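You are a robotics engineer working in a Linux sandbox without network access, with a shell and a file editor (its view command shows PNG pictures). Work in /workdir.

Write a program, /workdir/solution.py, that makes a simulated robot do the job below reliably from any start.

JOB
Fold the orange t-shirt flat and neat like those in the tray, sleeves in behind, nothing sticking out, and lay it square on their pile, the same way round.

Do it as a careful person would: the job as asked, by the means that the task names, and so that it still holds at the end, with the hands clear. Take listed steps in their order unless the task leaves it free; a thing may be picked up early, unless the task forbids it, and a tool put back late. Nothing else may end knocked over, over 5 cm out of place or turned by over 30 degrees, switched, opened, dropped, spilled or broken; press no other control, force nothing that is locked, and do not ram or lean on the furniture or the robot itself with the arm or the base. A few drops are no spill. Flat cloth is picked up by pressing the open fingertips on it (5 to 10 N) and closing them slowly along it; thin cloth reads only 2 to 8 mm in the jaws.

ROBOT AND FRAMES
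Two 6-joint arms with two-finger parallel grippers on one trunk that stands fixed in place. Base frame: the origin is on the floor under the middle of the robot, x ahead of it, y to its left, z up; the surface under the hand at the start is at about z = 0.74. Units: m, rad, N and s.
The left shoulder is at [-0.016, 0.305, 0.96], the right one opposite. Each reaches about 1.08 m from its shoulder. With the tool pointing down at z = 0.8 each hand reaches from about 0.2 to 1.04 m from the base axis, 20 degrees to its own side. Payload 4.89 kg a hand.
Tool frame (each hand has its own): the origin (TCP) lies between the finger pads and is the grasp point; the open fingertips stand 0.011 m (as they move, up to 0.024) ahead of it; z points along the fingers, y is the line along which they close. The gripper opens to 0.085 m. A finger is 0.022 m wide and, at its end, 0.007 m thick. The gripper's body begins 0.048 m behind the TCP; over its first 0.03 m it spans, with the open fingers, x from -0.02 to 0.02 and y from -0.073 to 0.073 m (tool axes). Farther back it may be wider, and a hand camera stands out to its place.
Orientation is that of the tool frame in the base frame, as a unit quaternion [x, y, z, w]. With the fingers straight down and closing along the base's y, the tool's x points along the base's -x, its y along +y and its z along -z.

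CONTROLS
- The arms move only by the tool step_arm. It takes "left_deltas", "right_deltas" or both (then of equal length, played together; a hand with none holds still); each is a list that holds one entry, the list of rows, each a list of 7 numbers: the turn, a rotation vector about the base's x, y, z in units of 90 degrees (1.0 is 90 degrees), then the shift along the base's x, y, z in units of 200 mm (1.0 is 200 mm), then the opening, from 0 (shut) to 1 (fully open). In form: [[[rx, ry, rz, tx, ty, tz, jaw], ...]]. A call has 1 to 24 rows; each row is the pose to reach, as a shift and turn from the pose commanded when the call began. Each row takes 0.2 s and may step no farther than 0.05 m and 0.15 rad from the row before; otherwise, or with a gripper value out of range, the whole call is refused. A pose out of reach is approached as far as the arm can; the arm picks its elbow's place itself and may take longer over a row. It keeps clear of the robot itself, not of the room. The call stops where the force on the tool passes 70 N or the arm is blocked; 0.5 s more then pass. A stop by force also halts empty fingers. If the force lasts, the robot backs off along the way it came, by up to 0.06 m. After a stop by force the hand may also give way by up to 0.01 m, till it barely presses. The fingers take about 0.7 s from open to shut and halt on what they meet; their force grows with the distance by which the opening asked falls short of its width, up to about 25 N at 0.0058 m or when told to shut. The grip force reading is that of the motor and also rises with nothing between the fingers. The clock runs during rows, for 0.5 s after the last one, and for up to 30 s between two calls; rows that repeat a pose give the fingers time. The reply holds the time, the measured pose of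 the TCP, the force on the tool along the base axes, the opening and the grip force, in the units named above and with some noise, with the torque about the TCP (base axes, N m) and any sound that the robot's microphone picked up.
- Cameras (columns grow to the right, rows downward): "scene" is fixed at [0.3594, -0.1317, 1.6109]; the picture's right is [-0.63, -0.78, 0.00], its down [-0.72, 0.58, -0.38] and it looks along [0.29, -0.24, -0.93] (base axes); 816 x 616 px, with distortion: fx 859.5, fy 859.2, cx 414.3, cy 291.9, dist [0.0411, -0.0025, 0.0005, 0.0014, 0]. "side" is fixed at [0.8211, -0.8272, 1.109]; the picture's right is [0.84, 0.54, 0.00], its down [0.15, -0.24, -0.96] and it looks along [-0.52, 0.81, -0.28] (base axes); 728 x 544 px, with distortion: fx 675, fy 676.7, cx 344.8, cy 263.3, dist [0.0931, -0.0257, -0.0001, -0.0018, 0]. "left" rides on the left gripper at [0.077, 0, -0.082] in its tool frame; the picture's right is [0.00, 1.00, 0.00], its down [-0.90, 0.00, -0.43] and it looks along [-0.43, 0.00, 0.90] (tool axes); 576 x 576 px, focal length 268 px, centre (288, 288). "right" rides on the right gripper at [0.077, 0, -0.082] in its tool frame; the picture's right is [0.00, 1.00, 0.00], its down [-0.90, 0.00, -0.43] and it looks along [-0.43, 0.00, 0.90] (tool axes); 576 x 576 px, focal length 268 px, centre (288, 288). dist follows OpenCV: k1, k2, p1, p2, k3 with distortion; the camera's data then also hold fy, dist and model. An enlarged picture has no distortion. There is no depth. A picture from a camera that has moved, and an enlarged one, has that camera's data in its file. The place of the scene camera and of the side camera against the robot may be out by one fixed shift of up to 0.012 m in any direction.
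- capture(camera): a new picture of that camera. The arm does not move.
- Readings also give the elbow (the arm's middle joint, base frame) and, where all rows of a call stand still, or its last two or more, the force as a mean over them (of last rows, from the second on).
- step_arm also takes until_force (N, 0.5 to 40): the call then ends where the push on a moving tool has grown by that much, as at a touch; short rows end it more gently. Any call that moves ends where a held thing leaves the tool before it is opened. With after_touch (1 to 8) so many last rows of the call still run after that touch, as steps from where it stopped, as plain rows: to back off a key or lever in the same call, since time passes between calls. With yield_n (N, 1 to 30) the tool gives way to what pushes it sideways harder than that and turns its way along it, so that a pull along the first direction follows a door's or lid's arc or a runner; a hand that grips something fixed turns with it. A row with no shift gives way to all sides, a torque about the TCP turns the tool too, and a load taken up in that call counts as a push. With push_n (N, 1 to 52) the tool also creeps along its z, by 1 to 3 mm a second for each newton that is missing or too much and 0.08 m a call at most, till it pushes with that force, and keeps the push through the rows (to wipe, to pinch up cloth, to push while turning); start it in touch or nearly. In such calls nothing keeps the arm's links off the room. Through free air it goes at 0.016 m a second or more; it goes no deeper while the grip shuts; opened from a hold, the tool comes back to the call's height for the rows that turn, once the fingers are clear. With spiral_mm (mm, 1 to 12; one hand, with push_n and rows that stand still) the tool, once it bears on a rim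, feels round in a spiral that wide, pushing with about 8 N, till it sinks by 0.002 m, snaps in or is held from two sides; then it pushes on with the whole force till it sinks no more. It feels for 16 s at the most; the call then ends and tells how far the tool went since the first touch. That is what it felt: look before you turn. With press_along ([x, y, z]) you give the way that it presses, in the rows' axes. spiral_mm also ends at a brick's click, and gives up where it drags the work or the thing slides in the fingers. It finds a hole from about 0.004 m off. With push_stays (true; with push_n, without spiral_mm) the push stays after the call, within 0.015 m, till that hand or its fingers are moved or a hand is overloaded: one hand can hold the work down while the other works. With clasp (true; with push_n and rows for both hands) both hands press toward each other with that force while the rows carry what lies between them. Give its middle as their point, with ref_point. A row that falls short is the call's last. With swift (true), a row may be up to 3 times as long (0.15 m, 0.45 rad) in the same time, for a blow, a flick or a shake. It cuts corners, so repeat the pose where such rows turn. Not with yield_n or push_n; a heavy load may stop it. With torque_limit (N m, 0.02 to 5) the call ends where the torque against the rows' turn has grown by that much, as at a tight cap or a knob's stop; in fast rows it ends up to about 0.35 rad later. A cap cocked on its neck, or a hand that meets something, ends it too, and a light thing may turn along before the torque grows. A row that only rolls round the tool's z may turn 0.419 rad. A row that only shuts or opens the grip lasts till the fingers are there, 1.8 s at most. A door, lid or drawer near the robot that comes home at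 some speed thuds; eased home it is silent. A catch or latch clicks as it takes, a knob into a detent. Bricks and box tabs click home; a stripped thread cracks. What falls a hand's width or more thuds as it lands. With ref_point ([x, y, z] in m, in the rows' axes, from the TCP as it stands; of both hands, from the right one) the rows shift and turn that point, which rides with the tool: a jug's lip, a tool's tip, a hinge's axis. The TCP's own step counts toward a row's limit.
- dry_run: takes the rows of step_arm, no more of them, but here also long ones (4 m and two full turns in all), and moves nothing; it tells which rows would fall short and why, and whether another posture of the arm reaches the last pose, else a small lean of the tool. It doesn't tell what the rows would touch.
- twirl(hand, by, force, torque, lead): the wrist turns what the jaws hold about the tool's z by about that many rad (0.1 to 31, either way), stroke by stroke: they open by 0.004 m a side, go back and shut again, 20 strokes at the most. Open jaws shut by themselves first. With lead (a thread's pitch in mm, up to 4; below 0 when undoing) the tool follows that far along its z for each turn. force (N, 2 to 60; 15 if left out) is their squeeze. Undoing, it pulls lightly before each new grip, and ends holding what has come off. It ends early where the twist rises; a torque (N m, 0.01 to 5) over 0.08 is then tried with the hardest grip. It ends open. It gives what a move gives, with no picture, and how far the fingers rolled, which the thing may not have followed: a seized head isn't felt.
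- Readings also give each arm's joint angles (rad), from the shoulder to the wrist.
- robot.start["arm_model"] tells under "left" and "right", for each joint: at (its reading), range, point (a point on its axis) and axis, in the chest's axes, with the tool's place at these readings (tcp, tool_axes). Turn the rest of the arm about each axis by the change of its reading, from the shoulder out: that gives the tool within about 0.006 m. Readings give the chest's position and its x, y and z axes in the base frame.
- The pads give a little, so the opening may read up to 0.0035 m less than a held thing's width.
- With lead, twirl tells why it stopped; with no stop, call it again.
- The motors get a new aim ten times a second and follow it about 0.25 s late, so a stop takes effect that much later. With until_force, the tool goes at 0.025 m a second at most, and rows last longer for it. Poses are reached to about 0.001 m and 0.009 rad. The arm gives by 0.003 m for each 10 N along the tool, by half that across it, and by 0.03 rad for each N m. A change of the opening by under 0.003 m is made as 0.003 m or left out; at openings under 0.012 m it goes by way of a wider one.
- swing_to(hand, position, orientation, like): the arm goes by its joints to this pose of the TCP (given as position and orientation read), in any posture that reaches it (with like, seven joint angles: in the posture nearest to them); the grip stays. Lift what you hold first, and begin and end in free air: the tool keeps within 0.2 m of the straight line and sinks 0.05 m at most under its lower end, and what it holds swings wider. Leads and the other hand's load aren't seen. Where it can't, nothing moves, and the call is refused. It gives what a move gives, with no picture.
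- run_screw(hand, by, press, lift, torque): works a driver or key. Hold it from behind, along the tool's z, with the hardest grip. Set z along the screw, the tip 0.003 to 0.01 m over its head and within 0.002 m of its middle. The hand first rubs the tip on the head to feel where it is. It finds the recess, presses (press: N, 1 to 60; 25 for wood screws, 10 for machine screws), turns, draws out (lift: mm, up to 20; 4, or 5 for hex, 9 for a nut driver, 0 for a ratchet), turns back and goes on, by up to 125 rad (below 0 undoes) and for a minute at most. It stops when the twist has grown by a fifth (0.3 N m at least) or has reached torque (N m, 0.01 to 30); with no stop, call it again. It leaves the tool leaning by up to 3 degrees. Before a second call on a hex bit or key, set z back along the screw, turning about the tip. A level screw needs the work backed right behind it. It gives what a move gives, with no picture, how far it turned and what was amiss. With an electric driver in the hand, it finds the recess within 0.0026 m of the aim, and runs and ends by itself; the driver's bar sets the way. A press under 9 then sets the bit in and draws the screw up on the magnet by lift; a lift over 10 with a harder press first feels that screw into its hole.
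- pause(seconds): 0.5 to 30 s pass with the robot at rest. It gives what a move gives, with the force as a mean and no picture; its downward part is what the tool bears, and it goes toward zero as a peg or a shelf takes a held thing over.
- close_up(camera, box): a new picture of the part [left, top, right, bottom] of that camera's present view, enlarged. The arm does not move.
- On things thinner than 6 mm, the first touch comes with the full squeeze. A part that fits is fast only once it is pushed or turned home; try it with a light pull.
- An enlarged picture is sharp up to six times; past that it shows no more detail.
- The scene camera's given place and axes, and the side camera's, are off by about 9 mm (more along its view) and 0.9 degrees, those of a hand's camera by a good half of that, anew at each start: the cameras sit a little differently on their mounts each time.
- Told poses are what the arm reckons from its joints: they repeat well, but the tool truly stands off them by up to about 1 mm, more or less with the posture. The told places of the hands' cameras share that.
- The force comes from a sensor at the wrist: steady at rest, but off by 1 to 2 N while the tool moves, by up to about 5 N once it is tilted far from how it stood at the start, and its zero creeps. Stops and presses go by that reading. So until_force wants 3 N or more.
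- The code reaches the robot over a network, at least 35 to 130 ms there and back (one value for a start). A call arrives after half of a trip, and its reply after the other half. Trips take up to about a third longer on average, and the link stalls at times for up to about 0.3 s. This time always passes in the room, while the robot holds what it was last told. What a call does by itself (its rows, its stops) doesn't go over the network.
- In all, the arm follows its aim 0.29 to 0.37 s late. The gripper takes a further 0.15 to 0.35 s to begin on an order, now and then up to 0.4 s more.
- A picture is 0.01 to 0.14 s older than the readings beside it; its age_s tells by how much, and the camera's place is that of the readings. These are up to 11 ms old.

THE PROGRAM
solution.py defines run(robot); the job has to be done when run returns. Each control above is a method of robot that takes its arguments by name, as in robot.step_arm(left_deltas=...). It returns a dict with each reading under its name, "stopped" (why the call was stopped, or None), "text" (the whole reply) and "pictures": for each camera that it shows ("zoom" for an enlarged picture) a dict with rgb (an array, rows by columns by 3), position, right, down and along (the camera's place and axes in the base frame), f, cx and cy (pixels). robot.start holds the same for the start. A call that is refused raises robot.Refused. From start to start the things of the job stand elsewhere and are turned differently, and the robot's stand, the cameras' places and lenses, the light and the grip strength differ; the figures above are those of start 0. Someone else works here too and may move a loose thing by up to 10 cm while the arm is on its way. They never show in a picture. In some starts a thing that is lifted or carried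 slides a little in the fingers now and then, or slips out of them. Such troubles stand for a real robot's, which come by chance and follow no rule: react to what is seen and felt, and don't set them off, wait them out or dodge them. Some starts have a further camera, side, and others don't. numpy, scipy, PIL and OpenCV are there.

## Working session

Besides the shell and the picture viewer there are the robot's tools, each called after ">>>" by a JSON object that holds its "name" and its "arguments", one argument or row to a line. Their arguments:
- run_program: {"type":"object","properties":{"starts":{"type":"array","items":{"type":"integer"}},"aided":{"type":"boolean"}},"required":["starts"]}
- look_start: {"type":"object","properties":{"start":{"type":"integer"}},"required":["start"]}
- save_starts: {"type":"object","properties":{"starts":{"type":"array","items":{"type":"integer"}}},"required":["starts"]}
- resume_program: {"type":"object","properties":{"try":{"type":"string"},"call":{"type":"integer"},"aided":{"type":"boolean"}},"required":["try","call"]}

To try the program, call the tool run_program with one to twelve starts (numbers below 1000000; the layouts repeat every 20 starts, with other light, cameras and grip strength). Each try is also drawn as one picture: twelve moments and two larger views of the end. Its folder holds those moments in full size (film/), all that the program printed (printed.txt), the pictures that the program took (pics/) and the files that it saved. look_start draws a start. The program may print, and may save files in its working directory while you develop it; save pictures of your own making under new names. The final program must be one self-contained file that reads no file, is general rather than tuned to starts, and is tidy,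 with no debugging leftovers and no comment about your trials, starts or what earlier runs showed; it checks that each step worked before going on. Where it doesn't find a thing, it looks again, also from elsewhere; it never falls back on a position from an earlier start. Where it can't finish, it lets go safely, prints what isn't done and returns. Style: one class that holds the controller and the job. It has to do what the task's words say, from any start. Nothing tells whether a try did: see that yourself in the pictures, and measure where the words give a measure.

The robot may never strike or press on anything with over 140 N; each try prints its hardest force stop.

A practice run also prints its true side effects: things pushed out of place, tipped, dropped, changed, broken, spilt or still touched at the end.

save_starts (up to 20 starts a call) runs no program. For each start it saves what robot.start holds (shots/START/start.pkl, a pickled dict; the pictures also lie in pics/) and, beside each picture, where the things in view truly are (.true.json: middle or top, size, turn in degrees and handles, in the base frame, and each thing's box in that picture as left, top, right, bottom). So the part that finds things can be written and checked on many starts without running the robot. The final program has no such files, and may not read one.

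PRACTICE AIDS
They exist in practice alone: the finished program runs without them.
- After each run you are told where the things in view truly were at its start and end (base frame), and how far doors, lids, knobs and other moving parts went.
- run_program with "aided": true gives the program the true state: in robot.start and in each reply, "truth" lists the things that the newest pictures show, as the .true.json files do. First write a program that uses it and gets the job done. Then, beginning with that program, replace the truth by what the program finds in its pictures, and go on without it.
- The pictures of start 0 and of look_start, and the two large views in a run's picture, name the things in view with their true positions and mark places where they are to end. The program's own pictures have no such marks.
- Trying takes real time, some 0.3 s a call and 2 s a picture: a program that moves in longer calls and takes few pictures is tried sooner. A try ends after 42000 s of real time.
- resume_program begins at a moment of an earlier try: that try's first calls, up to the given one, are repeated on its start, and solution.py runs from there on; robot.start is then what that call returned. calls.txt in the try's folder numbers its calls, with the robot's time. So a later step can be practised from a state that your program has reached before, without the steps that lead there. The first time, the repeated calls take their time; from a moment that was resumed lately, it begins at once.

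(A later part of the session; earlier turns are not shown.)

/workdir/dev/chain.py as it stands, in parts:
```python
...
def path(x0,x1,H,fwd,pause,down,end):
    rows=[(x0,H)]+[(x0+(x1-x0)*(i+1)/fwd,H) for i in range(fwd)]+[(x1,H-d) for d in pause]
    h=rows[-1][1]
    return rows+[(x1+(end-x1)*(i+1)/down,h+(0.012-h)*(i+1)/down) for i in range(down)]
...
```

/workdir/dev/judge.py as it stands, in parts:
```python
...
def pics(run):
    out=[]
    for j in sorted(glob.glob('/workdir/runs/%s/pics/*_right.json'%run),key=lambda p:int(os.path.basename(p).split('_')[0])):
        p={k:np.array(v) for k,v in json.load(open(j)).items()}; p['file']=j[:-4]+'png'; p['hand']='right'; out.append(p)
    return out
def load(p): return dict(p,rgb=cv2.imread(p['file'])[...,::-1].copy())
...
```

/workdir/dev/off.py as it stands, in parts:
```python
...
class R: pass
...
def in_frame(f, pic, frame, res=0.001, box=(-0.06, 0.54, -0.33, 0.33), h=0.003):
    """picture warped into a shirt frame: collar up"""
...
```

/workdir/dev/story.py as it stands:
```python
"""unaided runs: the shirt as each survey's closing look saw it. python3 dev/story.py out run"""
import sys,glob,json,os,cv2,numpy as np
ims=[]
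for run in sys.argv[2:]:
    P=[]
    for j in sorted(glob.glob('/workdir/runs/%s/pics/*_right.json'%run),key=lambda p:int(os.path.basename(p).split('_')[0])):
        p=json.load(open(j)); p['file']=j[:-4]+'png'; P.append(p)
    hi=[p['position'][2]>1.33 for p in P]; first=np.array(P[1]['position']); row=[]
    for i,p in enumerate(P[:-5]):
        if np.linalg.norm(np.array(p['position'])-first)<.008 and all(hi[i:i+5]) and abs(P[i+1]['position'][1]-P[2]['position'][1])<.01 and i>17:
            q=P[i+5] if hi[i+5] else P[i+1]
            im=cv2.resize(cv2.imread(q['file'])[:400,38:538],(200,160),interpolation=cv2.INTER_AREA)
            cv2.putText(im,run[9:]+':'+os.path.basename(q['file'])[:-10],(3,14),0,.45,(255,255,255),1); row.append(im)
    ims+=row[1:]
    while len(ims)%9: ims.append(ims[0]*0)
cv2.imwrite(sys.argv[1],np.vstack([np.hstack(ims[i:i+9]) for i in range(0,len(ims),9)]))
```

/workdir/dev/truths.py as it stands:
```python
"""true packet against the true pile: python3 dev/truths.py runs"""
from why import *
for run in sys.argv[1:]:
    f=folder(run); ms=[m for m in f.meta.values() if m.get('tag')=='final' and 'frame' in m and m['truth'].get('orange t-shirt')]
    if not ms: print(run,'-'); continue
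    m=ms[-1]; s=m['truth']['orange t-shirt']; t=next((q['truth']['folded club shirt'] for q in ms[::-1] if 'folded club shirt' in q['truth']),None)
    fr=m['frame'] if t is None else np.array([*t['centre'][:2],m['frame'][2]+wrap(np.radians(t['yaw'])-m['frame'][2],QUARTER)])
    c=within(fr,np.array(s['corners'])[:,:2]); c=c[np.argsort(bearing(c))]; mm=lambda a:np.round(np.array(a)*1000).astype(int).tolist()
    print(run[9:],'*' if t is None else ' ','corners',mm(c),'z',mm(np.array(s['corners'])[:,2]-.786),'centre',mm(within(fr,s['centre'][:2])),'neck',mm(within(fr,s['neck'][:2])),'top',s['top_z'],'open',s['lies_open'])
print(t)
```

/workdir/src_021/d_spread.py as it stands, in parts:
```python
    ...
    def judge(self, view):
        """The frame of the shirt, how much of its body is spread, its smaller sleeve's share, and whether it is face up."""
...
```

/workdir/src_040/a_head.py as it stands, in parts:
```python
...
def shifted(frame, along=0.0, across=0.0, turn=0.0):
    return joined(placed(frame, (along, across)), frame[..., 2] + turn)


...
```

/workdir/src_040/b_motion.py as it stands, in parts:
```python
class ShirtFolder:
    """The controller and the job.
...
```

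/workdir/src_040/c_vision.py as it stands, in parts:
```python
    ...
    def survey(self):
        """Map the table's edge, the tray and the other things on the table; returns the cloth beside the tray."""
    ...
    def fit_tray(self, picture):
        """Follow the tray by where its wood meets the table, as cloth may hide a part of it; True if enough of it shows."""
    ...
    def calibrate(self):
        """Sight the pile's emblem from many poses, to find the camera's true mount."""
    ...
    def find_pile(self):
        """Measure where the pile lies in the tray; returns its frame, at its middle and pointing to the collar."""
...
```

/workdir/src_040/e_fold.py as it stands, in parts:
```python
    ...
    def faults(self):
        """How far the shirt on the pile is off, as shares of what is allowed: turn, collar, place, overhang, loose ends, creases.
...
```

View /workdir/view/s505.png

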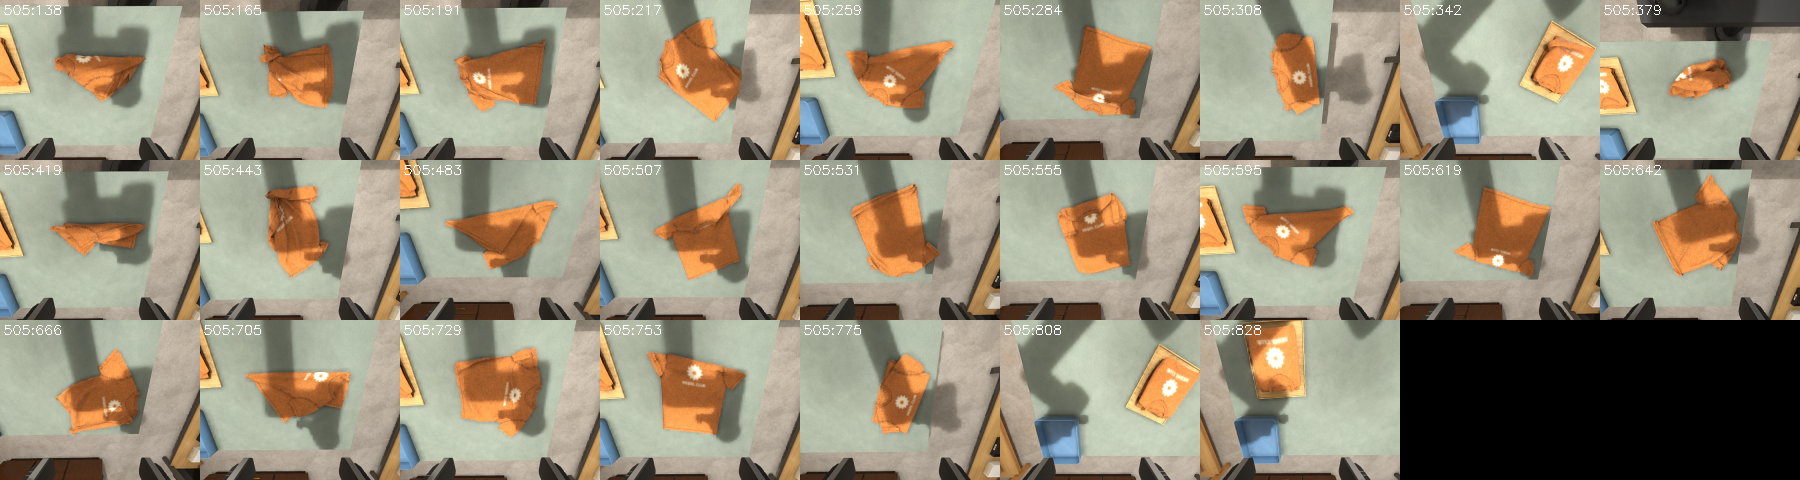

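```bash
cd /workdir && python3 dev/story.py view/s040.png $(cd runs; ls -d 040* | grep -v 505) && python3 - <<'E'
import sys; sys.path.insert(0,'/workdir/dev'); sys.argv=['x','/tmp/x.png','/workdir/dev/truth040.txt']
src=open('/workdir/dev/judge.py').read().split('ims=[]')[0]; exec(src)
run='040_start505'; r=R(); r.start=pickle.load(open('/workdir/shots/5/start.pkl','rb')); f=ShirtFolder(r); P=pics(run)
it=iter(P[1:]); f.photo=lambda *a,**kw: load(next(it)); f.pile_top=.046
f.survey(); f.calibrate(); f.find_pile()
c=[p for p in P if 342<int(os.path.basename(p['file']).split('_')[0])<372 and 1.22<p['position'][2]<1.29]
print([(os.path.basename(p['file']),p['position']) for p in c])
last=load(c[-1]); f.fit_tray(last); f.find_tray=lambda:last; print(np.round(f.faults(),2))
im,to=in_frame(f,last,shifted(f.tray,*f.pile),0.0006,(-.17,.17,-.15,.15),0.06); cv2.imwrite('/workdir/view/r505.png',im)
E
```

```text
[('350_right.png', array([ 0.5334, -0.4352,  1.265 ])), ('357_right.png', array([ 0.4223, -0.8623,  1.2652])), ('359_right.png', array([ 0.4249, -0.8543,  1.2652]))]
[inf]
```

View /workdir/view/r505.png

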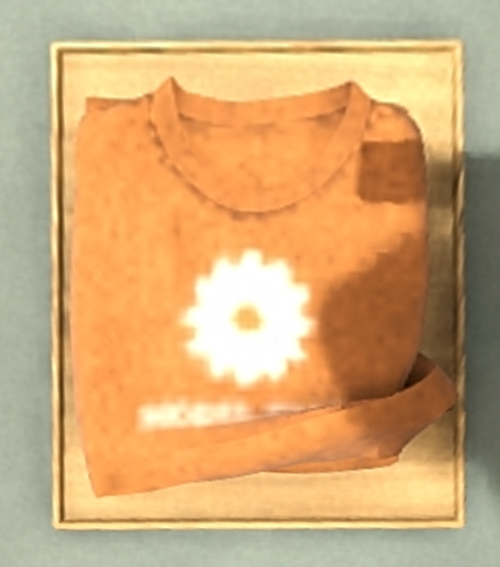

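View /workdir/view/s040.png

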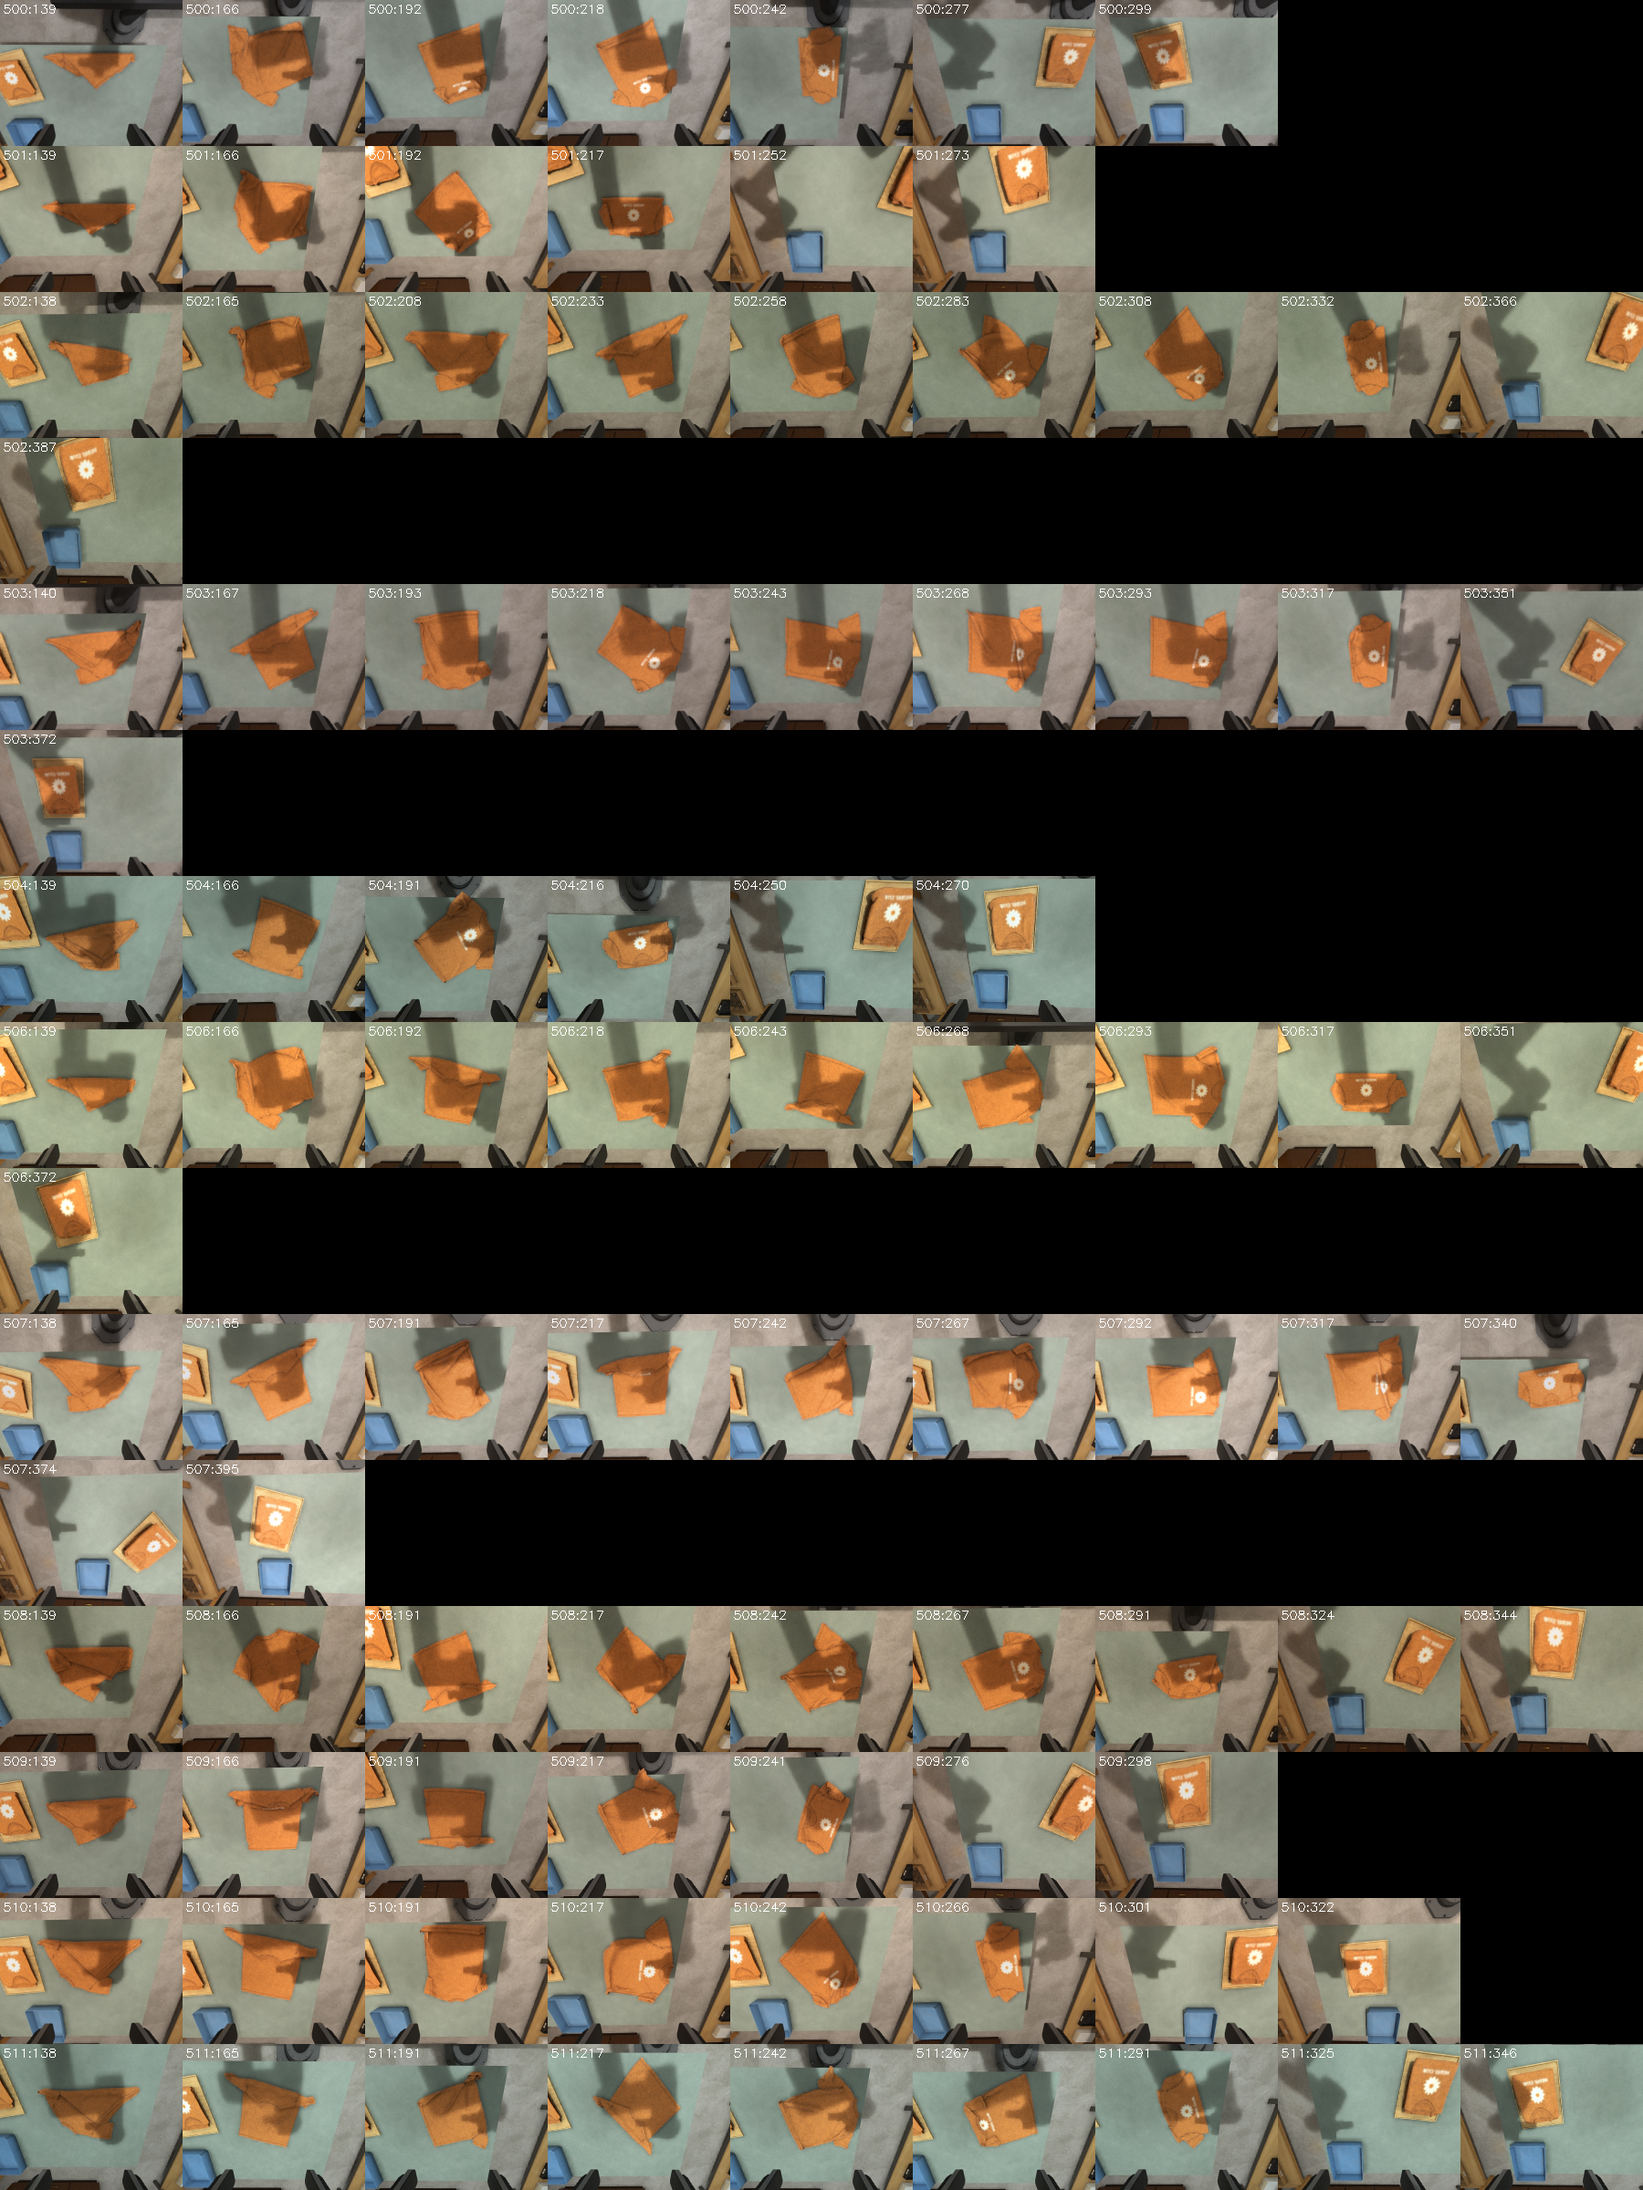

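```bash
cd /workdir; python3 - <<'E'
import numpy as np
D={500:((.522,-.849,-77),[(.636,-.789),(.622,-.854)],(.631,-.834)),501:((.434,-.674,-74),[(.536,-.612),(.541,-.661)],(.55,-.638)),502:((.482,-.757,-75),[(.585,-.697),(.571,-.749)],(.598,-.735)),
503:((.516,-.914,-89),[(.64,-.883),(.613,-.93)],(.628,-.912)),504:((.568,-.687,-84),[(.684,-.637),(.679,-.708)],(.662,-.677)),505:((.459,-.839,-85),[(.578,-.793),(.571,-.864)],(.575,-.825)),
506:((.423,-.828,-75),[(.535,-.77),(.51,-.826)],(.525,-.801)),507:((.652,-.752,-101),[(.779,-.76),(.742,-.822)],(.747,-.779)),508:((.51,-.717,-94),[(.63,-.67),(.613,-.761)],(.61,-.743)),
509:((.53,-.772,-83),[(.648,-.731),(.633,-.771)],(.626,-.76)),510:((.658,-.79,-85),[(.779,-.753),(.756,-.803)],(.766,-.797)),511:((.558,-.77,-80),[(.672,-.723),(.668,-.786)],(.675,-.752))}
for k,(p,h,n) in D.items():
    a=np.radians(p[2]+90); u=np.array([np.cos(a),np.sin(a)]); print(k,[round(1000*(np.array(c)-n)@u) for c in h])
E
```

```text
500 [15, -13]
501 [-6, -15]
502 [-3, -30]
503 [13, -15]
504 [26, 14]
505 [6, -7]
506 [18, -21]
507 [28, 3]
508 [15, 4]
509 [25, 6]
510 [17, -10]
511 [2, -13]
```

```bash
cd /workdir && python3 dev/truths.py $(cd runs; ls -d 037* 038* 039*) 2>&1 | cut -c1-210 | tail -40; cat dev/halves.py
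```

```text
420   corners [[-113, -98], [117, -95], [117, 97], [-120, 89]] z [-2, 12, 6, 12] centre [-6, -3] neck [118, -4] top 0.82 open 0.28
422   corners [[-129, -87], [97, -103], [105, 103], [-123, 94]] z [9, 15, 14, 31] centre [-12, -1] neck [121, -18] top 0.824 open 0.28
037_start423 -
424   corners [[-122, -85], [117, -102], [120, 97], [-121, 96]] z [5, 20, 12, 24] centre [-11, -1] neck [105, -2] top 0.823 open 0.28
427   corners [[-104, -101], [120, -97], [124, 94], [-115, 97]] z [-13, 17, 22, -16] centre [-7, -3] neck [105, 2] top 0.826 open 0.29
428   corners [[-130, -110], [110, -101], [124, 94], [-125, 94]] z [8, 26, 20, 0] centre [-20, -3] neck [90, 4] top 0.817 open 0.3
430   corners [[-123, -102], [113, -99], [119, 96], [-109, 99]] z [9, 11, 20, 32] centre [-9, -5] neck [114, -2] top 0.823 open 0.29
431   corners [[-129, -97], [95, -102], [123, 77], [-134, 93]] z [4, 14, 3, 27] centre [-25, -3] neck [82, 7] top 0.818 open 0.28
432   corners [[-116, -105], [135, -96], [110, 91], [-110, 98]] z [11, 20, 15, -9] centre [-7, -6] neck [99, -1] top 0.818 open 0.29
435   corners [[-102, -113], [115, -99], [115, 96], [-130, 94]] z [9, 4, 16, 23] centre [-18, -4] neck [94, 10] top 0.831 open 0.28
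437   corners [[-133, -105], [111, -102], [116, 95], [-121, 93]] z [-4, 7, 32, 18] centre [-17, -2] neck [94, -16] top 0.822 open 0.3
439   corners [[-126, -99], [109, -100], [113, 98], [-122, 90]] z [5, 15, 8, 0] centre [-12, -6] neck [108, -16] top 0.819 open 0.28
441   corners [[-123, -100], [108, -98], [117, 84], [-121, 92]] z [7, 13, 27, 17] centre [-10, -3] neck [114, 4] top 0.82 open 0.28
443 * corners [[-109, -104], [119, -93], [107, 98], [-123, 93]] z [6, 9, 27, 19] centre [-5, -1] neck [123, -1] top 0.823 open 0.28
444   corners [[-115, -99], [121, -98], [130, 91], [-119, 91]] z [5, -1, 19, 11] centre [-11, -5] neck [98, -12] top 0.82 open 0.28
445   corners [[-104, -104], [120, -85], [115, 107], [-122, 89]] z [-2, 5, 8, 21] centre [-5, 1] neck [121, 4] top 0.82 open 0.28
446   corners [[-108, -106], [119, -97], [125, 94], [-120, 95]] z [7, 2, 17, 14] centre [-9, -3] neck [110, 1] top 0.819 open 0.28
447   corners [[-106, -103], [103, -106], [104, 98], [-122, 93]] z [22, 15, 18, 12] centre [-8, -5] neck [121, -3] top 0.825 open 0.28
449   corners [[-132, -97], [112, -96], [122, 89], [-119, 97]] z [2, 5, 22, 19] centre [-18, -1] neck [94, -26] top 0.82 open 0.28
451   corners [[-93, -107], [107, -102], [106, 99], [-119, 93]] z [14, 16, 20, 3] centre [-6, -7] neck [118, -2] top 0.831 open 0.27
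453   corners [[-125, -97], [106, -109], [101, 100], [-121, 93]] z [21, 25, 27, 14] centre [-8, -3] neck [123, 3] top 0.827 open 0.29
454   corners [[-121, -103], [101, -106], [110, 94], [-119, 100]] z [12, 19, 23, 26] centre [-11, -4] neck [121, 3] top 0.83 open 0.29
456   corners [[-124, -102], [108, -112], [107, 102], [-125, 93]] z [11, 23, 23, 17] centre [-6, -6] neck [126, 1] top 0.816 open 0.3
458   corners [[-120, -93], [105, -98], [108, 102], [-118, 95]] z [17, 22, 26, 12] centre [-10, -5] neck [117, 1] top 0.823 open 0.28
460   corners [[-122, -101], [113, -92], [121, 95], [-112, 97]] z [11, 3, 29, 27] centre [-7, -4] neck [112, -2] top 0.822 open 0.29
462   corners [[-99, -102], [128, -90], [127, 90], [-115, 90]] z [9, 11, 13, 21] centre [3, -3] neck [127, -1] top 0.822 open 0.27
463   corners [[-101, -92], [132, -82], [129, 107], [-116, 95]] z [1, 7, 23, 22] centre [0, 4] neck [116, 9] top 0.822 open 0.28
465   corners [[-117, -105], [110, -95], [109, 97], [-122, 95]] z [5, 11, 23, 15] centre [-8, -4] neck [126, 4] top 0.821 open 0.28
468   corners [[-87, -115], [101, -106], [111, 100], [-117, 91]] z [11, 15, 16, 7] centre [-7, -5] neck [122, 0] top 0.837 open 0.27
470   corners [[-132, -100], [106, -102], [125, 83], [-116, 96]] z [7, 14, 18, 23] centre [-16, -6] neck [105, -8] top 0.821 open 0.28
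039_start472 -
473   corners [[-106, -103], [106, -100], [100, 100], [-122, 89]] z [11, 21, 25, 6] centre [-13, -2] neck [106, -10] top 0.827 open 0.27
474   corners [[-116, -106], [121, -97], [122, 88], [-123, 94]] z [3, 13, 21, 30] centre [-11, -5] neck [112, 1] top 0.823 open 0.29
475   corners [[-111, -94], [115, -95], [119, 88], [-113, 85]] z [2, 0, 21, 12] centre [-2, -3] neck [109, -16] top 0.822 open 0.26
477   corners [[-100, -96], [120, -84], [118, 106], [-116, 101]] z [10, 14, 19, 12] centre [-4, 4] neck [123, 18] top 0.829 open 0.28
479   corners [[-112, -94], [124, -104], [134, 85], [-117, 89]] z [-8, 25, 28, -5] centre [-6, -6] neck [111, 5] top 0.827 open 0.29
{'name': 'folded club shirt', 'centre': [0.574, -0.864, 0.776], 'size': [0.215, 0.244, 0.021], 'yaw': -95.0, 'tilt': 0, 'foot_top_z': [0.766, 0.786]}
"""measures after each waist lay: python3 dev/halves.py runs.."""
from why import *
import re,glob
def views(run):
    st=sorted(int(re.search(r'state(\d+)',g).group(1)) for g in glob.glob('/workdir/runs/%s/state*.pkl'%run)); f=restored(run,st[1]); prev=None
    f.at['right']['jaw']=1
    for n,m in f.meta.items():
        if m.get('tag')=='judge':
            f.tray=m['tray']; v=f.flatten(f.pic(n)); v['cloth']=f.cloth_in(v); v['points']=points_of(v['cloth']); v['h']=.003; v['frame'],v['score']=m['judge']
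            yield f,n,m,v
def land(log,half):
    x,y,d=map(float,re.search(r'CHOSE waist.*end \[ *(\S+) +(\S+) *\] line \S+ drag (\S+)',log).groups()); e=np.array([x,y,np.radians(d)])
    return np.round(within(e,half[:2]),3),round(float(np.degrees(wrap(half[2]-e[2]-np.pi))),1)
if __name__=='__main__':
  for run in sys.argv[1:]:
    last=None
    for f,n,m,view in views(run):
        log=open(f.dir+'/log.txt').read().split('PIC %d judge'%n)[0].split('ADVANCE')[-2]
        if 'CHOSE waist' not in log: continue
        frame=f.print_frame(view,view['cloth'])
        if frame is None: print(run,n,'no print'); continue
        local, across = within(frame, view["points"]), np.arange(-0.12, 0.13, 0.02)
        fold = np.array([f.extent(local, 0, v)[0] for v in across]); slope, middle = np.polyfit(across, fold, 1)
        half = shifted(shifted(frame, EMBLEM + 0.04, 0, -slope), middle - EMBLEM - 0.04); local = f.cloth_within(view, half, 0.235)
        length = max(f.extent(local, 0, v)[1] for v in across[1:-1]); t=m['truth']['orange t-shirt']; hem=within(half,np.array(t['own_corners'][:2]+[t['neck']])[:,:2])
        print(run[9:],n,'OK ' if f.halved(view) else 'rej','slope %.2f std %.4f mid %.3f len %.3f'%(slope,np.std(fold-slope*across),middle,length),'sides',np.round(f.extent(local,1,.03),3),'edge',np.round(sampled(f.edge,placed(half,[(0,.17),(0,-.17)])),2),'hem',np.round(hem*1000).astype(int).tolist(),'land',land(log,half))
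```

```bash
cd /workdir && cmp solution.py dev/final_040.py
```

```text
(no output)
```

>>> {"name": "run_program", "arguments": {
  "starts": [9012,31413,52714,77035,123456,250017,404038,999999,600003,81245,345670,714280],
  "aided": false
}}

```text
start 9012: the program ran to its end; ended at 1213 s after 599 calls; force stops 0; side effects: none; picture: runs/041_start9012/film.png
truly, at the start (base frame, m): orange t-shirt middle [0.561, -0.33, 0.775], its own corners (two of the hem, then the upper outer ends) [[0.642, -0.335, 0.742], [0.566, -0.353, 0.741], [0.544, -0.232, 0.741], [0.622, -0.403, 0.743]], the middle of its top edge [0.47, -0.277, 0.741], 17% lying open; folded club shirt middle [0.532, -0.772, 0.776], turned -103.0 degrees; folded club shirt middle [0.528, -0.783, 0.755], turned -106.0 degrees; shirt tray middle [0.529, -0.778, 0.747], turned -104.0 degrees
truly, at the end (base frame, m): orange t-shirt middle [0.522, -0.773, 0.798], its own corners (two of the hem, then the upper outer ends) [[0.658, -0.776, 0.788], [0.629, -0.844, 0.788], [0.516, -0.731, 0.787], [0.543, -0.804, 0.803]], the middle of its top edge [0.629, -0.8, 0.797], 29% lying open; folded club shirt middle [0.536, -0.769, 0.776], turned -103.0 degrees; folded club shirt middle [0.532, -0.781, 0.755], turned -106.0 degrees; shirt tray middle [0.534, -0.775, 0.747], turned -104.0 degrees

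start 31413: the program ran to its end; ended at 578 s after 296 calls; force stops 0; side effects: none; picture: runs/041_start31413/film.png
truly, at the start (base frame, m): orange t-shirt middle [0.579, -0.36, 0.775], its own corners (two of the hem, then the upper outer ends) [[0.498, -0.356, 0.742], [0.574, -0.337, 0.741], [0.595, -0.458, 0.741], [0.518, -0.287, 0.743]], the middle of its top edge [0.67, -0.413, 0.741], 17% lying open; wash tub middle [0.852, -0.021, 0.782], turned -92.0 degrees; folded club shirt middle [0.561, -0.823, 0.776], turned -106.0 degrees; folded club shirt middle [0.556, -0.833, 0.755], turned -108.0 degrees; shirt tray middle [0.558, -0.83, 0.747], turned -107.0 degrees
truly, at the end (base frame, m): orange t-shirt middle [0.553, -0.821, 0.799], its own corners (two of the hem, then the upper outer ends) [[0.681, -0.837, 0.788], [0.658, -0.873, 0.788], [0.571, -0.774, 0.787], [0.558, -0.848, 0.803]], the middle of its top edge [0.667, -0.857, 0.797], 28% lying open; folded club shirt middle [0.562, -0.82, 0.776], turned -105.0 degrees; folded club shirt middle [0.558, -0.829, 0.755], turned -108.0 degrees

start 52714: the program ran to its end; ended at 468 s after 248 calls; force stops 0; side effects: none; picture: runs/041_start52714/film.png
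truly, at the start (base frame, m): orange t-shirt middle [0.561, -0.28, 0.775], its own corners (two of the hem, then the upper outer ends) [[0.642, -0.285, 0.742], [0.566, -0.303, 0.741], [0.544, -0.182, 0.741], [0.622, -0.353, 0.743]], the middle of its top edge [0.47, -0.227, 0.741], 17% lying open; folded club shirt middle [0.521, -0.673, 0.776], turned -82.0 degrees; folded club shirt middle [0.524, -0.676, 0.755], turned -85.0 degrees; shirt tray middle [0.521, -0.68, 0.747], turned -84.0 degrees
truly, at the end (base frame, m): orange t-shirt middle [0.514, -0.671, 0.798], its own corners (two of the hem, then the upper outer ends) [[0.624, -0.618, 0.788], [0.632, -0.696, 0.788], [0.519, -0.628, 0.788], [0.544, -0.713, 0.8]], the middle of its top edge [0.635, -0.657, 0.804], 28% lying open; folded club shirt middle [0.521, -0.667, 0.776], turned -82.0 degrees; folded club shirt middle [0.524, -0.67, 0.755], turned -85.0 degrees; shirt tray middle [0.521, -0.674, 0.747], turned -84.0 degrees

start 77035: the program ran to its end; ended at 1150 s after 587 calls; force stops 0; side effects: none; picture: runs/041_start77035/film.png
truly, at the start (base frame, m): orange t-shirt middle [0.579, -0.36, 0.775], its own corners (two of the hem, then the upper outer ends) [[0.498, -0.356, 0.742], [0.574, -0.337, 0.741], [0.595, -0.458, 0.741], [0.518, -0.287, 0.743]], the middle of its top edge [0.67, -0.413, 0.741], 17% lying open
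truly, at the end (base frame, m): orange t-shirt middle [0.524, -0.808, 0.798], its own corners (two of the hem, then the upper outer ends) [[0.663, -0.786, 0.782], [0.639, -0.845, 0.788], [0.525, -0.765, 0.787], [0.541, -0.856, 0.797]], the middle of its top edge [0.637, -0.809, 0.797], 29% lying open; folded club shirt middle [0.536, -0.803, 0.776], turned -93.0 degrees; folded club shirt middle [0.533, -0.814, 0.755], turned -95.0 degrees; shirt tray middle [0.535, -0.81, 0.747], turned -94.0 degrees
Trying again: the left hand holds too little cloth
Trying again: a move was stopped: stopped in row 3 (right hand): the held thing left the tool; the commanded pose is now the measured one

start 123456: the program ran to its end; ended at 2032 s after 992 calls; force stops 0; side effects: none; picture: runs/041_start123456/film.png
truly, at the start (base frame, m): orange t-shirt middle [0.629, -0.41, 0.775], its own corners (two of the hem, then the upper outer ends) [[0.548, -0.406, 0.742], [0.624, -0.387, 0.741], [0.645, -0.508, 0.741], [0.568, -0.337, 0.743]], the middle of its top edge [0.72, -0.463, 0.741], 17% lying open; folded club shirt middle [0.576, -0.857, 0.776], turned -86.0 degrees
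truly, at the end (base frame, m): orange t-shirt middle [0.569, -0.83, 0.799], its own corners (two of the hem, then the upper outer ends) [[0.685, -0.794, 0.788], [0.665, -0.851, 0.788], [0.575, -0.785, 0.787], [0.608, -0.871, 0.798]], the middle of its top edge [0.698, -0.821, 0.794], 27% lying open; folded club shirt middle [0.576, -0.823, 0.776], turned -87.0 degrees
Trying again: a move was stopped: stopped in row 15 (right hand): the held thing left the tool; the commanded pose is now the measured one

start 250017: the program ran to its end; ended at 938 s after 459 calls; force stops 0; side effects: none; picture: runs/041_start250017/film.png
truly, at the start (base frame, m): orange t-shirt middle [0.561, -0.38, 0.775], its own corners (two of the hem, then the upper outer ends) [[0.642, -0.385, 0.742], [0.566, -0.403, 0.741], [0.544, -0.282, 0.741], [0.622, -0.453, 0.743]], the middle of its top edge [0.47, -0.327, 0.741], 17% lying open; folded club shirt middle [0.563, -0.774, 0.776], turned -88.0 degrees
truly, at the end (base frame, m): orange t-shirt middle [0.554, -0.775, 0.798], its own corners (two of the hem, then the upper outer ends) [[0.682, -0.73, 0.791], [0.669, -0.794, 0.788], [0.553, -0.735, 0.787], [0.57, -0.791, 0.806]], the middle of its top edge [0.671, -0.766, 0.806], 28% lying open; folded club shirt middle [0.561, -0.768, 0.776], turned -88.0 degrees; folded club shirt middle [0.559, -0.775, 0.755], turned -91.0 degrees; shirt tray middle [0.561, -0.775, 0.747], turned -89.0 degrees
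Trying again: a move was stopped: stopped in row 5 (right hand): the held thing left the tool; the commanded pose is now the measured one

start 404038: the program ran to its end; ended at 1589 s after 773 calls; force stops 0; side effects: none; picture: runs/041_start404038/film.png
truly, at the start (base frame, m): orange t-shirt middle [0.579, -0.41, 0.775], its own corners (two of the hem, then the upper outer ends) [[0.498, -0.406, 0.742], [0.574, -0.387, 0.741], [0.595, -0.508, 0.741], [0.518, -0.337, 0.743]], the middle of its top edge [0.67, -0.463, 0.741], 17% lying open; folded club shirt middle [0.536, -0.777, 0.776], turned -96.0 degrees; folded club shirt middle [0.533, -0.791, 0.755], turned -99.0 degrees; shirt tray middle [0.535, -0.784, 0.747], turned -97.0 degrees; wash tub middle [0.895, -0.114, 0.782], turned -71.0 degrees
truly, at the end (base frame, m): orange t-shirt middle [0.525, -0.765, 0.799], its own corners (two of the hem, then the upper outer ends) [[0.672, -0.72, 0.783], [0.636, -0.787, 0.788], [0.552, -0.716, 0.787], [0.526, -0.802, 0.797]], the middle of its top edge [0.634, -0.779, 0.797], 28% lying open; folded club shirt middle [0.539, -0.76, 0.776], turned -97.0 degrees; folded club shirt middle [0.536, -0.774, 0.755], turned -100.0 degrees; shirt tray middle [0.537, -0.766, 0.747], turned -98.0 degrees
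Trying again: the left hand holds too little cloth

start 999999: the program ran to its end; ended at 531 s after 273 calls; force stops 0; side effects: none; picture: runs/041_start999999/film.png
truly, at the start (base frame, m): orange t-shirt middle [0.579, -0.41, 0.775], its own corners (two of the hem, then the upper outer ends) [[0.498, -0.406, 0.742], [0.574, -0.387, 0.741], [0.595, -0.508, 0.741], [0.518, -0.337, 0.743]], the middle of its top edge [0.67, -0.463, 0.741], 17% lying open; folded club shirt middle [0.571, -0.869, 0.776], turned -95.0 degrees
truly, at the end (base frame, m): orange t-shirt middle [0.556, -0.869, 0.798], its own corners (two of the hem, then the upper outer ends) [[0.661, -0.82, 0.788], [0.672, -0.893, 0.788], [0.565, -0.823, 0.787], [0.574, -0.885, 0.805]], the middle of its top edge [0.668, -0.873, 0.794], 29% lying open; folded club shirt middle [0.57, -0.866, 0.776], turned -95.0 degrees

start 600003: the program ran to its end; ended at 768 s after 380 calls; force stops 0; side effects: none; picture: runs/041_start600003/film.png
truly, at the start (base frame, m): orange t-shirt middle [0.529, -0.46, 0.775], its own corners (two of the hem, then the upper outer ends) [[0.448, -0.456, 0.742], [0.524, -0.437, 0.741], [0.545, -0.558, 0.741], [0.468, -0.387, 0.743]], the middle of its top edge [0.62, -0.513, 0.741], 17% lying open; wash tub middle [0.824, -0.146, 0.782], turned -87.0 degrees; folded club shirt middle [0.518, -0.921, 0.776], turned -89.0 degrees
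truly, at the end (base frame, m): orange t-shirt middle [0.498, -0.925, 0.801], its own corners (two of the hem, then the upper outer ends) [[0.61, -0.888, 0.788], [0.59, -0.915, 0.791], [0.511, -0.875, 0.795], [0.521, -0.96, 0.81]], the middle of its top edge [0.624, -0.923, 0.792], 27% lying open

start 81245: the program ran to its end; ended at 526 s after 270 calls; force stops 0; side effects: none; picture: runs/041_start81245/film.png
truly, at the start (base frame, m): orange t-shirt middle [0.479, -0.41, 0.775], its own corners (two of the hem, then the upper outer ends) [[0.398, -0.405, 0.742], [0.474, -0.387, 0.741], [0.496, -0.508, 0.741], [0.418, -0.337, 0.743]], the middle of its top edge [0.57, -0.463, 0.741], 17% lying open; wash tub middle [0.767, -0.113, 0.782], turned -110.0 degrees
truly, at the end (base frame, m): orange t-shirt middle [0.44, -0.854, 0.797], its own corners (two of the hem, then the upper outer ends) [[0.572, -0.813, 0.793], [0.553, -0.862, 0.788], [0.445, -0.815, 0.791], [0.449, -0.89, 0.802]], the middle of its top edge [0.556, -0.845, 0.795], 29% lying open; folded club shirt middle [0.453, -0.849, 0.776], turned -86.0 degrees; shirt tray middle [0.453, -0.856, 0.747], turned -88.0 degrees
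Trying again: a move was stopped: stopped in row 4 (right hand): the held thing left the tool; the commanded pose is now the measured one

start 345670: the program ran to its end; ended at 1024 s after 515 calls; force stops 0; side effects: none; picture: runs/041_start345670/film.png
truly, at the start (base frame, m): orange t-shirt middle [0.661, -0.43, 0.775], its own corners (two of the hem, then the upper outer ends) [[0.742, -0.435, 0.742], [0.666, -0.453, 0.741], [0.644, -0.332, 0.741], [0.722, -0.503, 0.743]], the middle of its top edge [0.57, -0.377, 0.741], 17% lying open; folded club shirt middle [0.66, -0.797, 0.776], turned -85.0 degrees; folded club shirt middle [0.662, -0.802, 0.755], turned -87.0 degrees; shirt tray middle [0.66, -0.804, 0.747], turned -86.0 degrees
truly, at the end (base frame, m): orange t-shirt middle [0.653, -0.795, 0.799], its own corners (two of the hem, then the upper outer ends) [[0.775, -0.754, 0.79], [0.752, -0.801, 0.788], [0.665, -0.75, 0.787], [0.677, -0.841, 0.803]], the middle of its top edge [0.775, -0.775, 0.793], 27% lying open

start 714280: the program ran to its end; ended at 570 s after 296 calls; force stops 0; side effects: none; picture: runs/041_start714280/film.png
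truly, at the start (base frame, m): orange t-shirt middle [0.561, -0.43, 0.775], its own corners (two of the hem, then the upper outer ends) [[0.642, -0.435, 0.742], [0.566, -0.453, 0.741], [0.544, -0.332, 0.741], [0.622, -0.503, 0.743]], the middle of its top edge [0.47, -0.377, 0.741], 17% lying open; folded club shirt middle [0.522, -0.856, 0.776], turned -77.0 degrees; wash tub middle [0.868, -0.115, 0.782], turned -90.0 degrees; folded club shirt middle [0.524, -0.858, 0.755], turned -80.0 degrees; shirt tray middle [0.522, -0.863, 0.747], turned -78.0 degrees
truly, at the end (base frame, m): orange t-shirt middle [0.518, -0.856, 0.798], its own corners (two of the hem, then the upper outer ends) [[0.627, -0.773, 0.791], [0.625, -0.849, 0.788], [0.519, -0.812, 0.787], [0.556, -0.886, 0.796]], the middle of its top edge [0.632, -0.822, 0.793], 29% lying open; folded club shirt middle [0.521, -0.851, 0.776], turned -77.0 degrees; folded club shirt middle [0.523, -0.852, 0.755], turned -80.0 degrees
```

```bash
cd /workdir; cat > dev/truth041.txt <<'E'
9012 .536 -.769 -103  .522 -.773 .798  .629 -.8
31413 .562 -.82 -105  .553 -.821 .799  .667 -.857
52714 .521 -.667 -82  .514 -.671 .798  .635 -.657
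77035 .536 -.803 -93  .524 -.808 .798  .637 -.809
123456 .576 -.823 -87  .569 -.83 .799  .698 -.821
250017 .561 -.768 -88  .554 -.775 .798  .671 -.766
404038 .539 -.76 -97  .525 -.765 .799  .634 -.779
999999 .57 -.866 -95  .556 -.869 .798  .668 -.873
600003 nan nan nan  .498 -.925 .801  .624 -.923
81245 .453 -.849 -86  .44 -.854 .797  .556 -.845
345670 nan nan nan  .653 -.795 .799  .775 -.775
714280 .521 -.851 -77  .518 -.856 .798  .632 -.822
E
python3 dev/judge.py view/j041.png dev/truth041.txt $(for k in 9012 31413 52714 77035 123456 250017 404038 999999 600003 81245 345670 714280; do echo 041_start$k; done)
```

```text
9012   pile seen-true [-3, -2] middle [-13, -7] neck [98, -9] size [244, 211] edges [3, 6, -5, 8] turn -1.3 faults [0.03, 0.11, 0.32, 0.06, 0.45, 0.41, 0.0]
31413   pile seen-true [-2, -4] middle [-8, -3] neck [111, -9] size [239, 202] edges [0, 0, -8, 2] turn 1.9 faults [0.38, 0.32, 0.05, 0.09, 0.4, 0.25, 0.03]
52714   pile seen-true [-2, -2] middle [-7, -3] neck [114, -6] size [241, 207] edges [7, 4, -6, 2] turn -2.2 faults [0.03, 0.1, 0.08, 0.09, 0.46, 0.63, 0.03]
77035   pile seen-true [-1, -2] middle [-12, -6] neck [101, -1] size [245, 210] edges [4, 5, -7, 4] turn -1.6 faults [0.08, 0.31, 0.36, 0.15, 0.34, 0.23, 0.0]
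123456   pile seen-true [-3, -2] middle [-7, -7] neck [122, -4] size [241, 205] edges [5, 4, -5, 1] turn 0.7 faults [0.2, 0.04, 0.28, 0.07, 0.53, 0.5, 0.67]
250017   pile seen-true [-3, -2] middle [-7, -7] neck [110, -2] size [235, 208] edges [1, -1, -7, 4] turn -1.1 faults [0.1, 0.15, 0.02, 0.05, 0.39, 0.43, 0.0]
404038   pile seen-true [-3, -2] middle [-13, -7] neck [97, -7] size [248, 200] edges [4, 5, -9, 0] turn 1.8 faults [0.44, 0.08, 0.4, 0.19, 0.42, 0.24, 0.0]
999999   pile seen-true [-3, -4] middle [-14, -4] neck [98, 2] size [240, 207] edges [0, 2, -3, 7] turn 1.1 faults [0.27, 0.13, 0.18, 0.03, 0.41, 0.27, 0.0]
600003 * pile seen-true [0, 0] middle [-16, -5] neck [110, -2] size [236, 201] edges [-2, 10, -5, -5] turn 0.2 faults [0.03, 0.05, 0.0, 0.01, 0.55, 0.61, 0.0]
81245   pile seen-true [-2, -2] middle [-13, -4] neck [103, -3] size [244, 205] edges [7, 7, -6, 0] turn -0.5 faults [0.22, 0.35, 0.08, 0.12, 0.41, 0.38, 0.0]
345670 * pile seen-true [0, 0] middle [-3, -3] neck [120, 10] size [240, 204] edges [9, -1, 0, 0] turn 2.6 faults [0.32, 0.29, 0.18, 0.14, 0.52, 0.44, 0.51]
714280   pile seen-true [-1, -2] middle [-4, -4] neck [115, 3] size [236, 208] edges [6, -3, -4, 2] turn -0.1 faults [0.23, 0.25, 0.24, 0.17, 0.47, 0.64, 0.0]
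```

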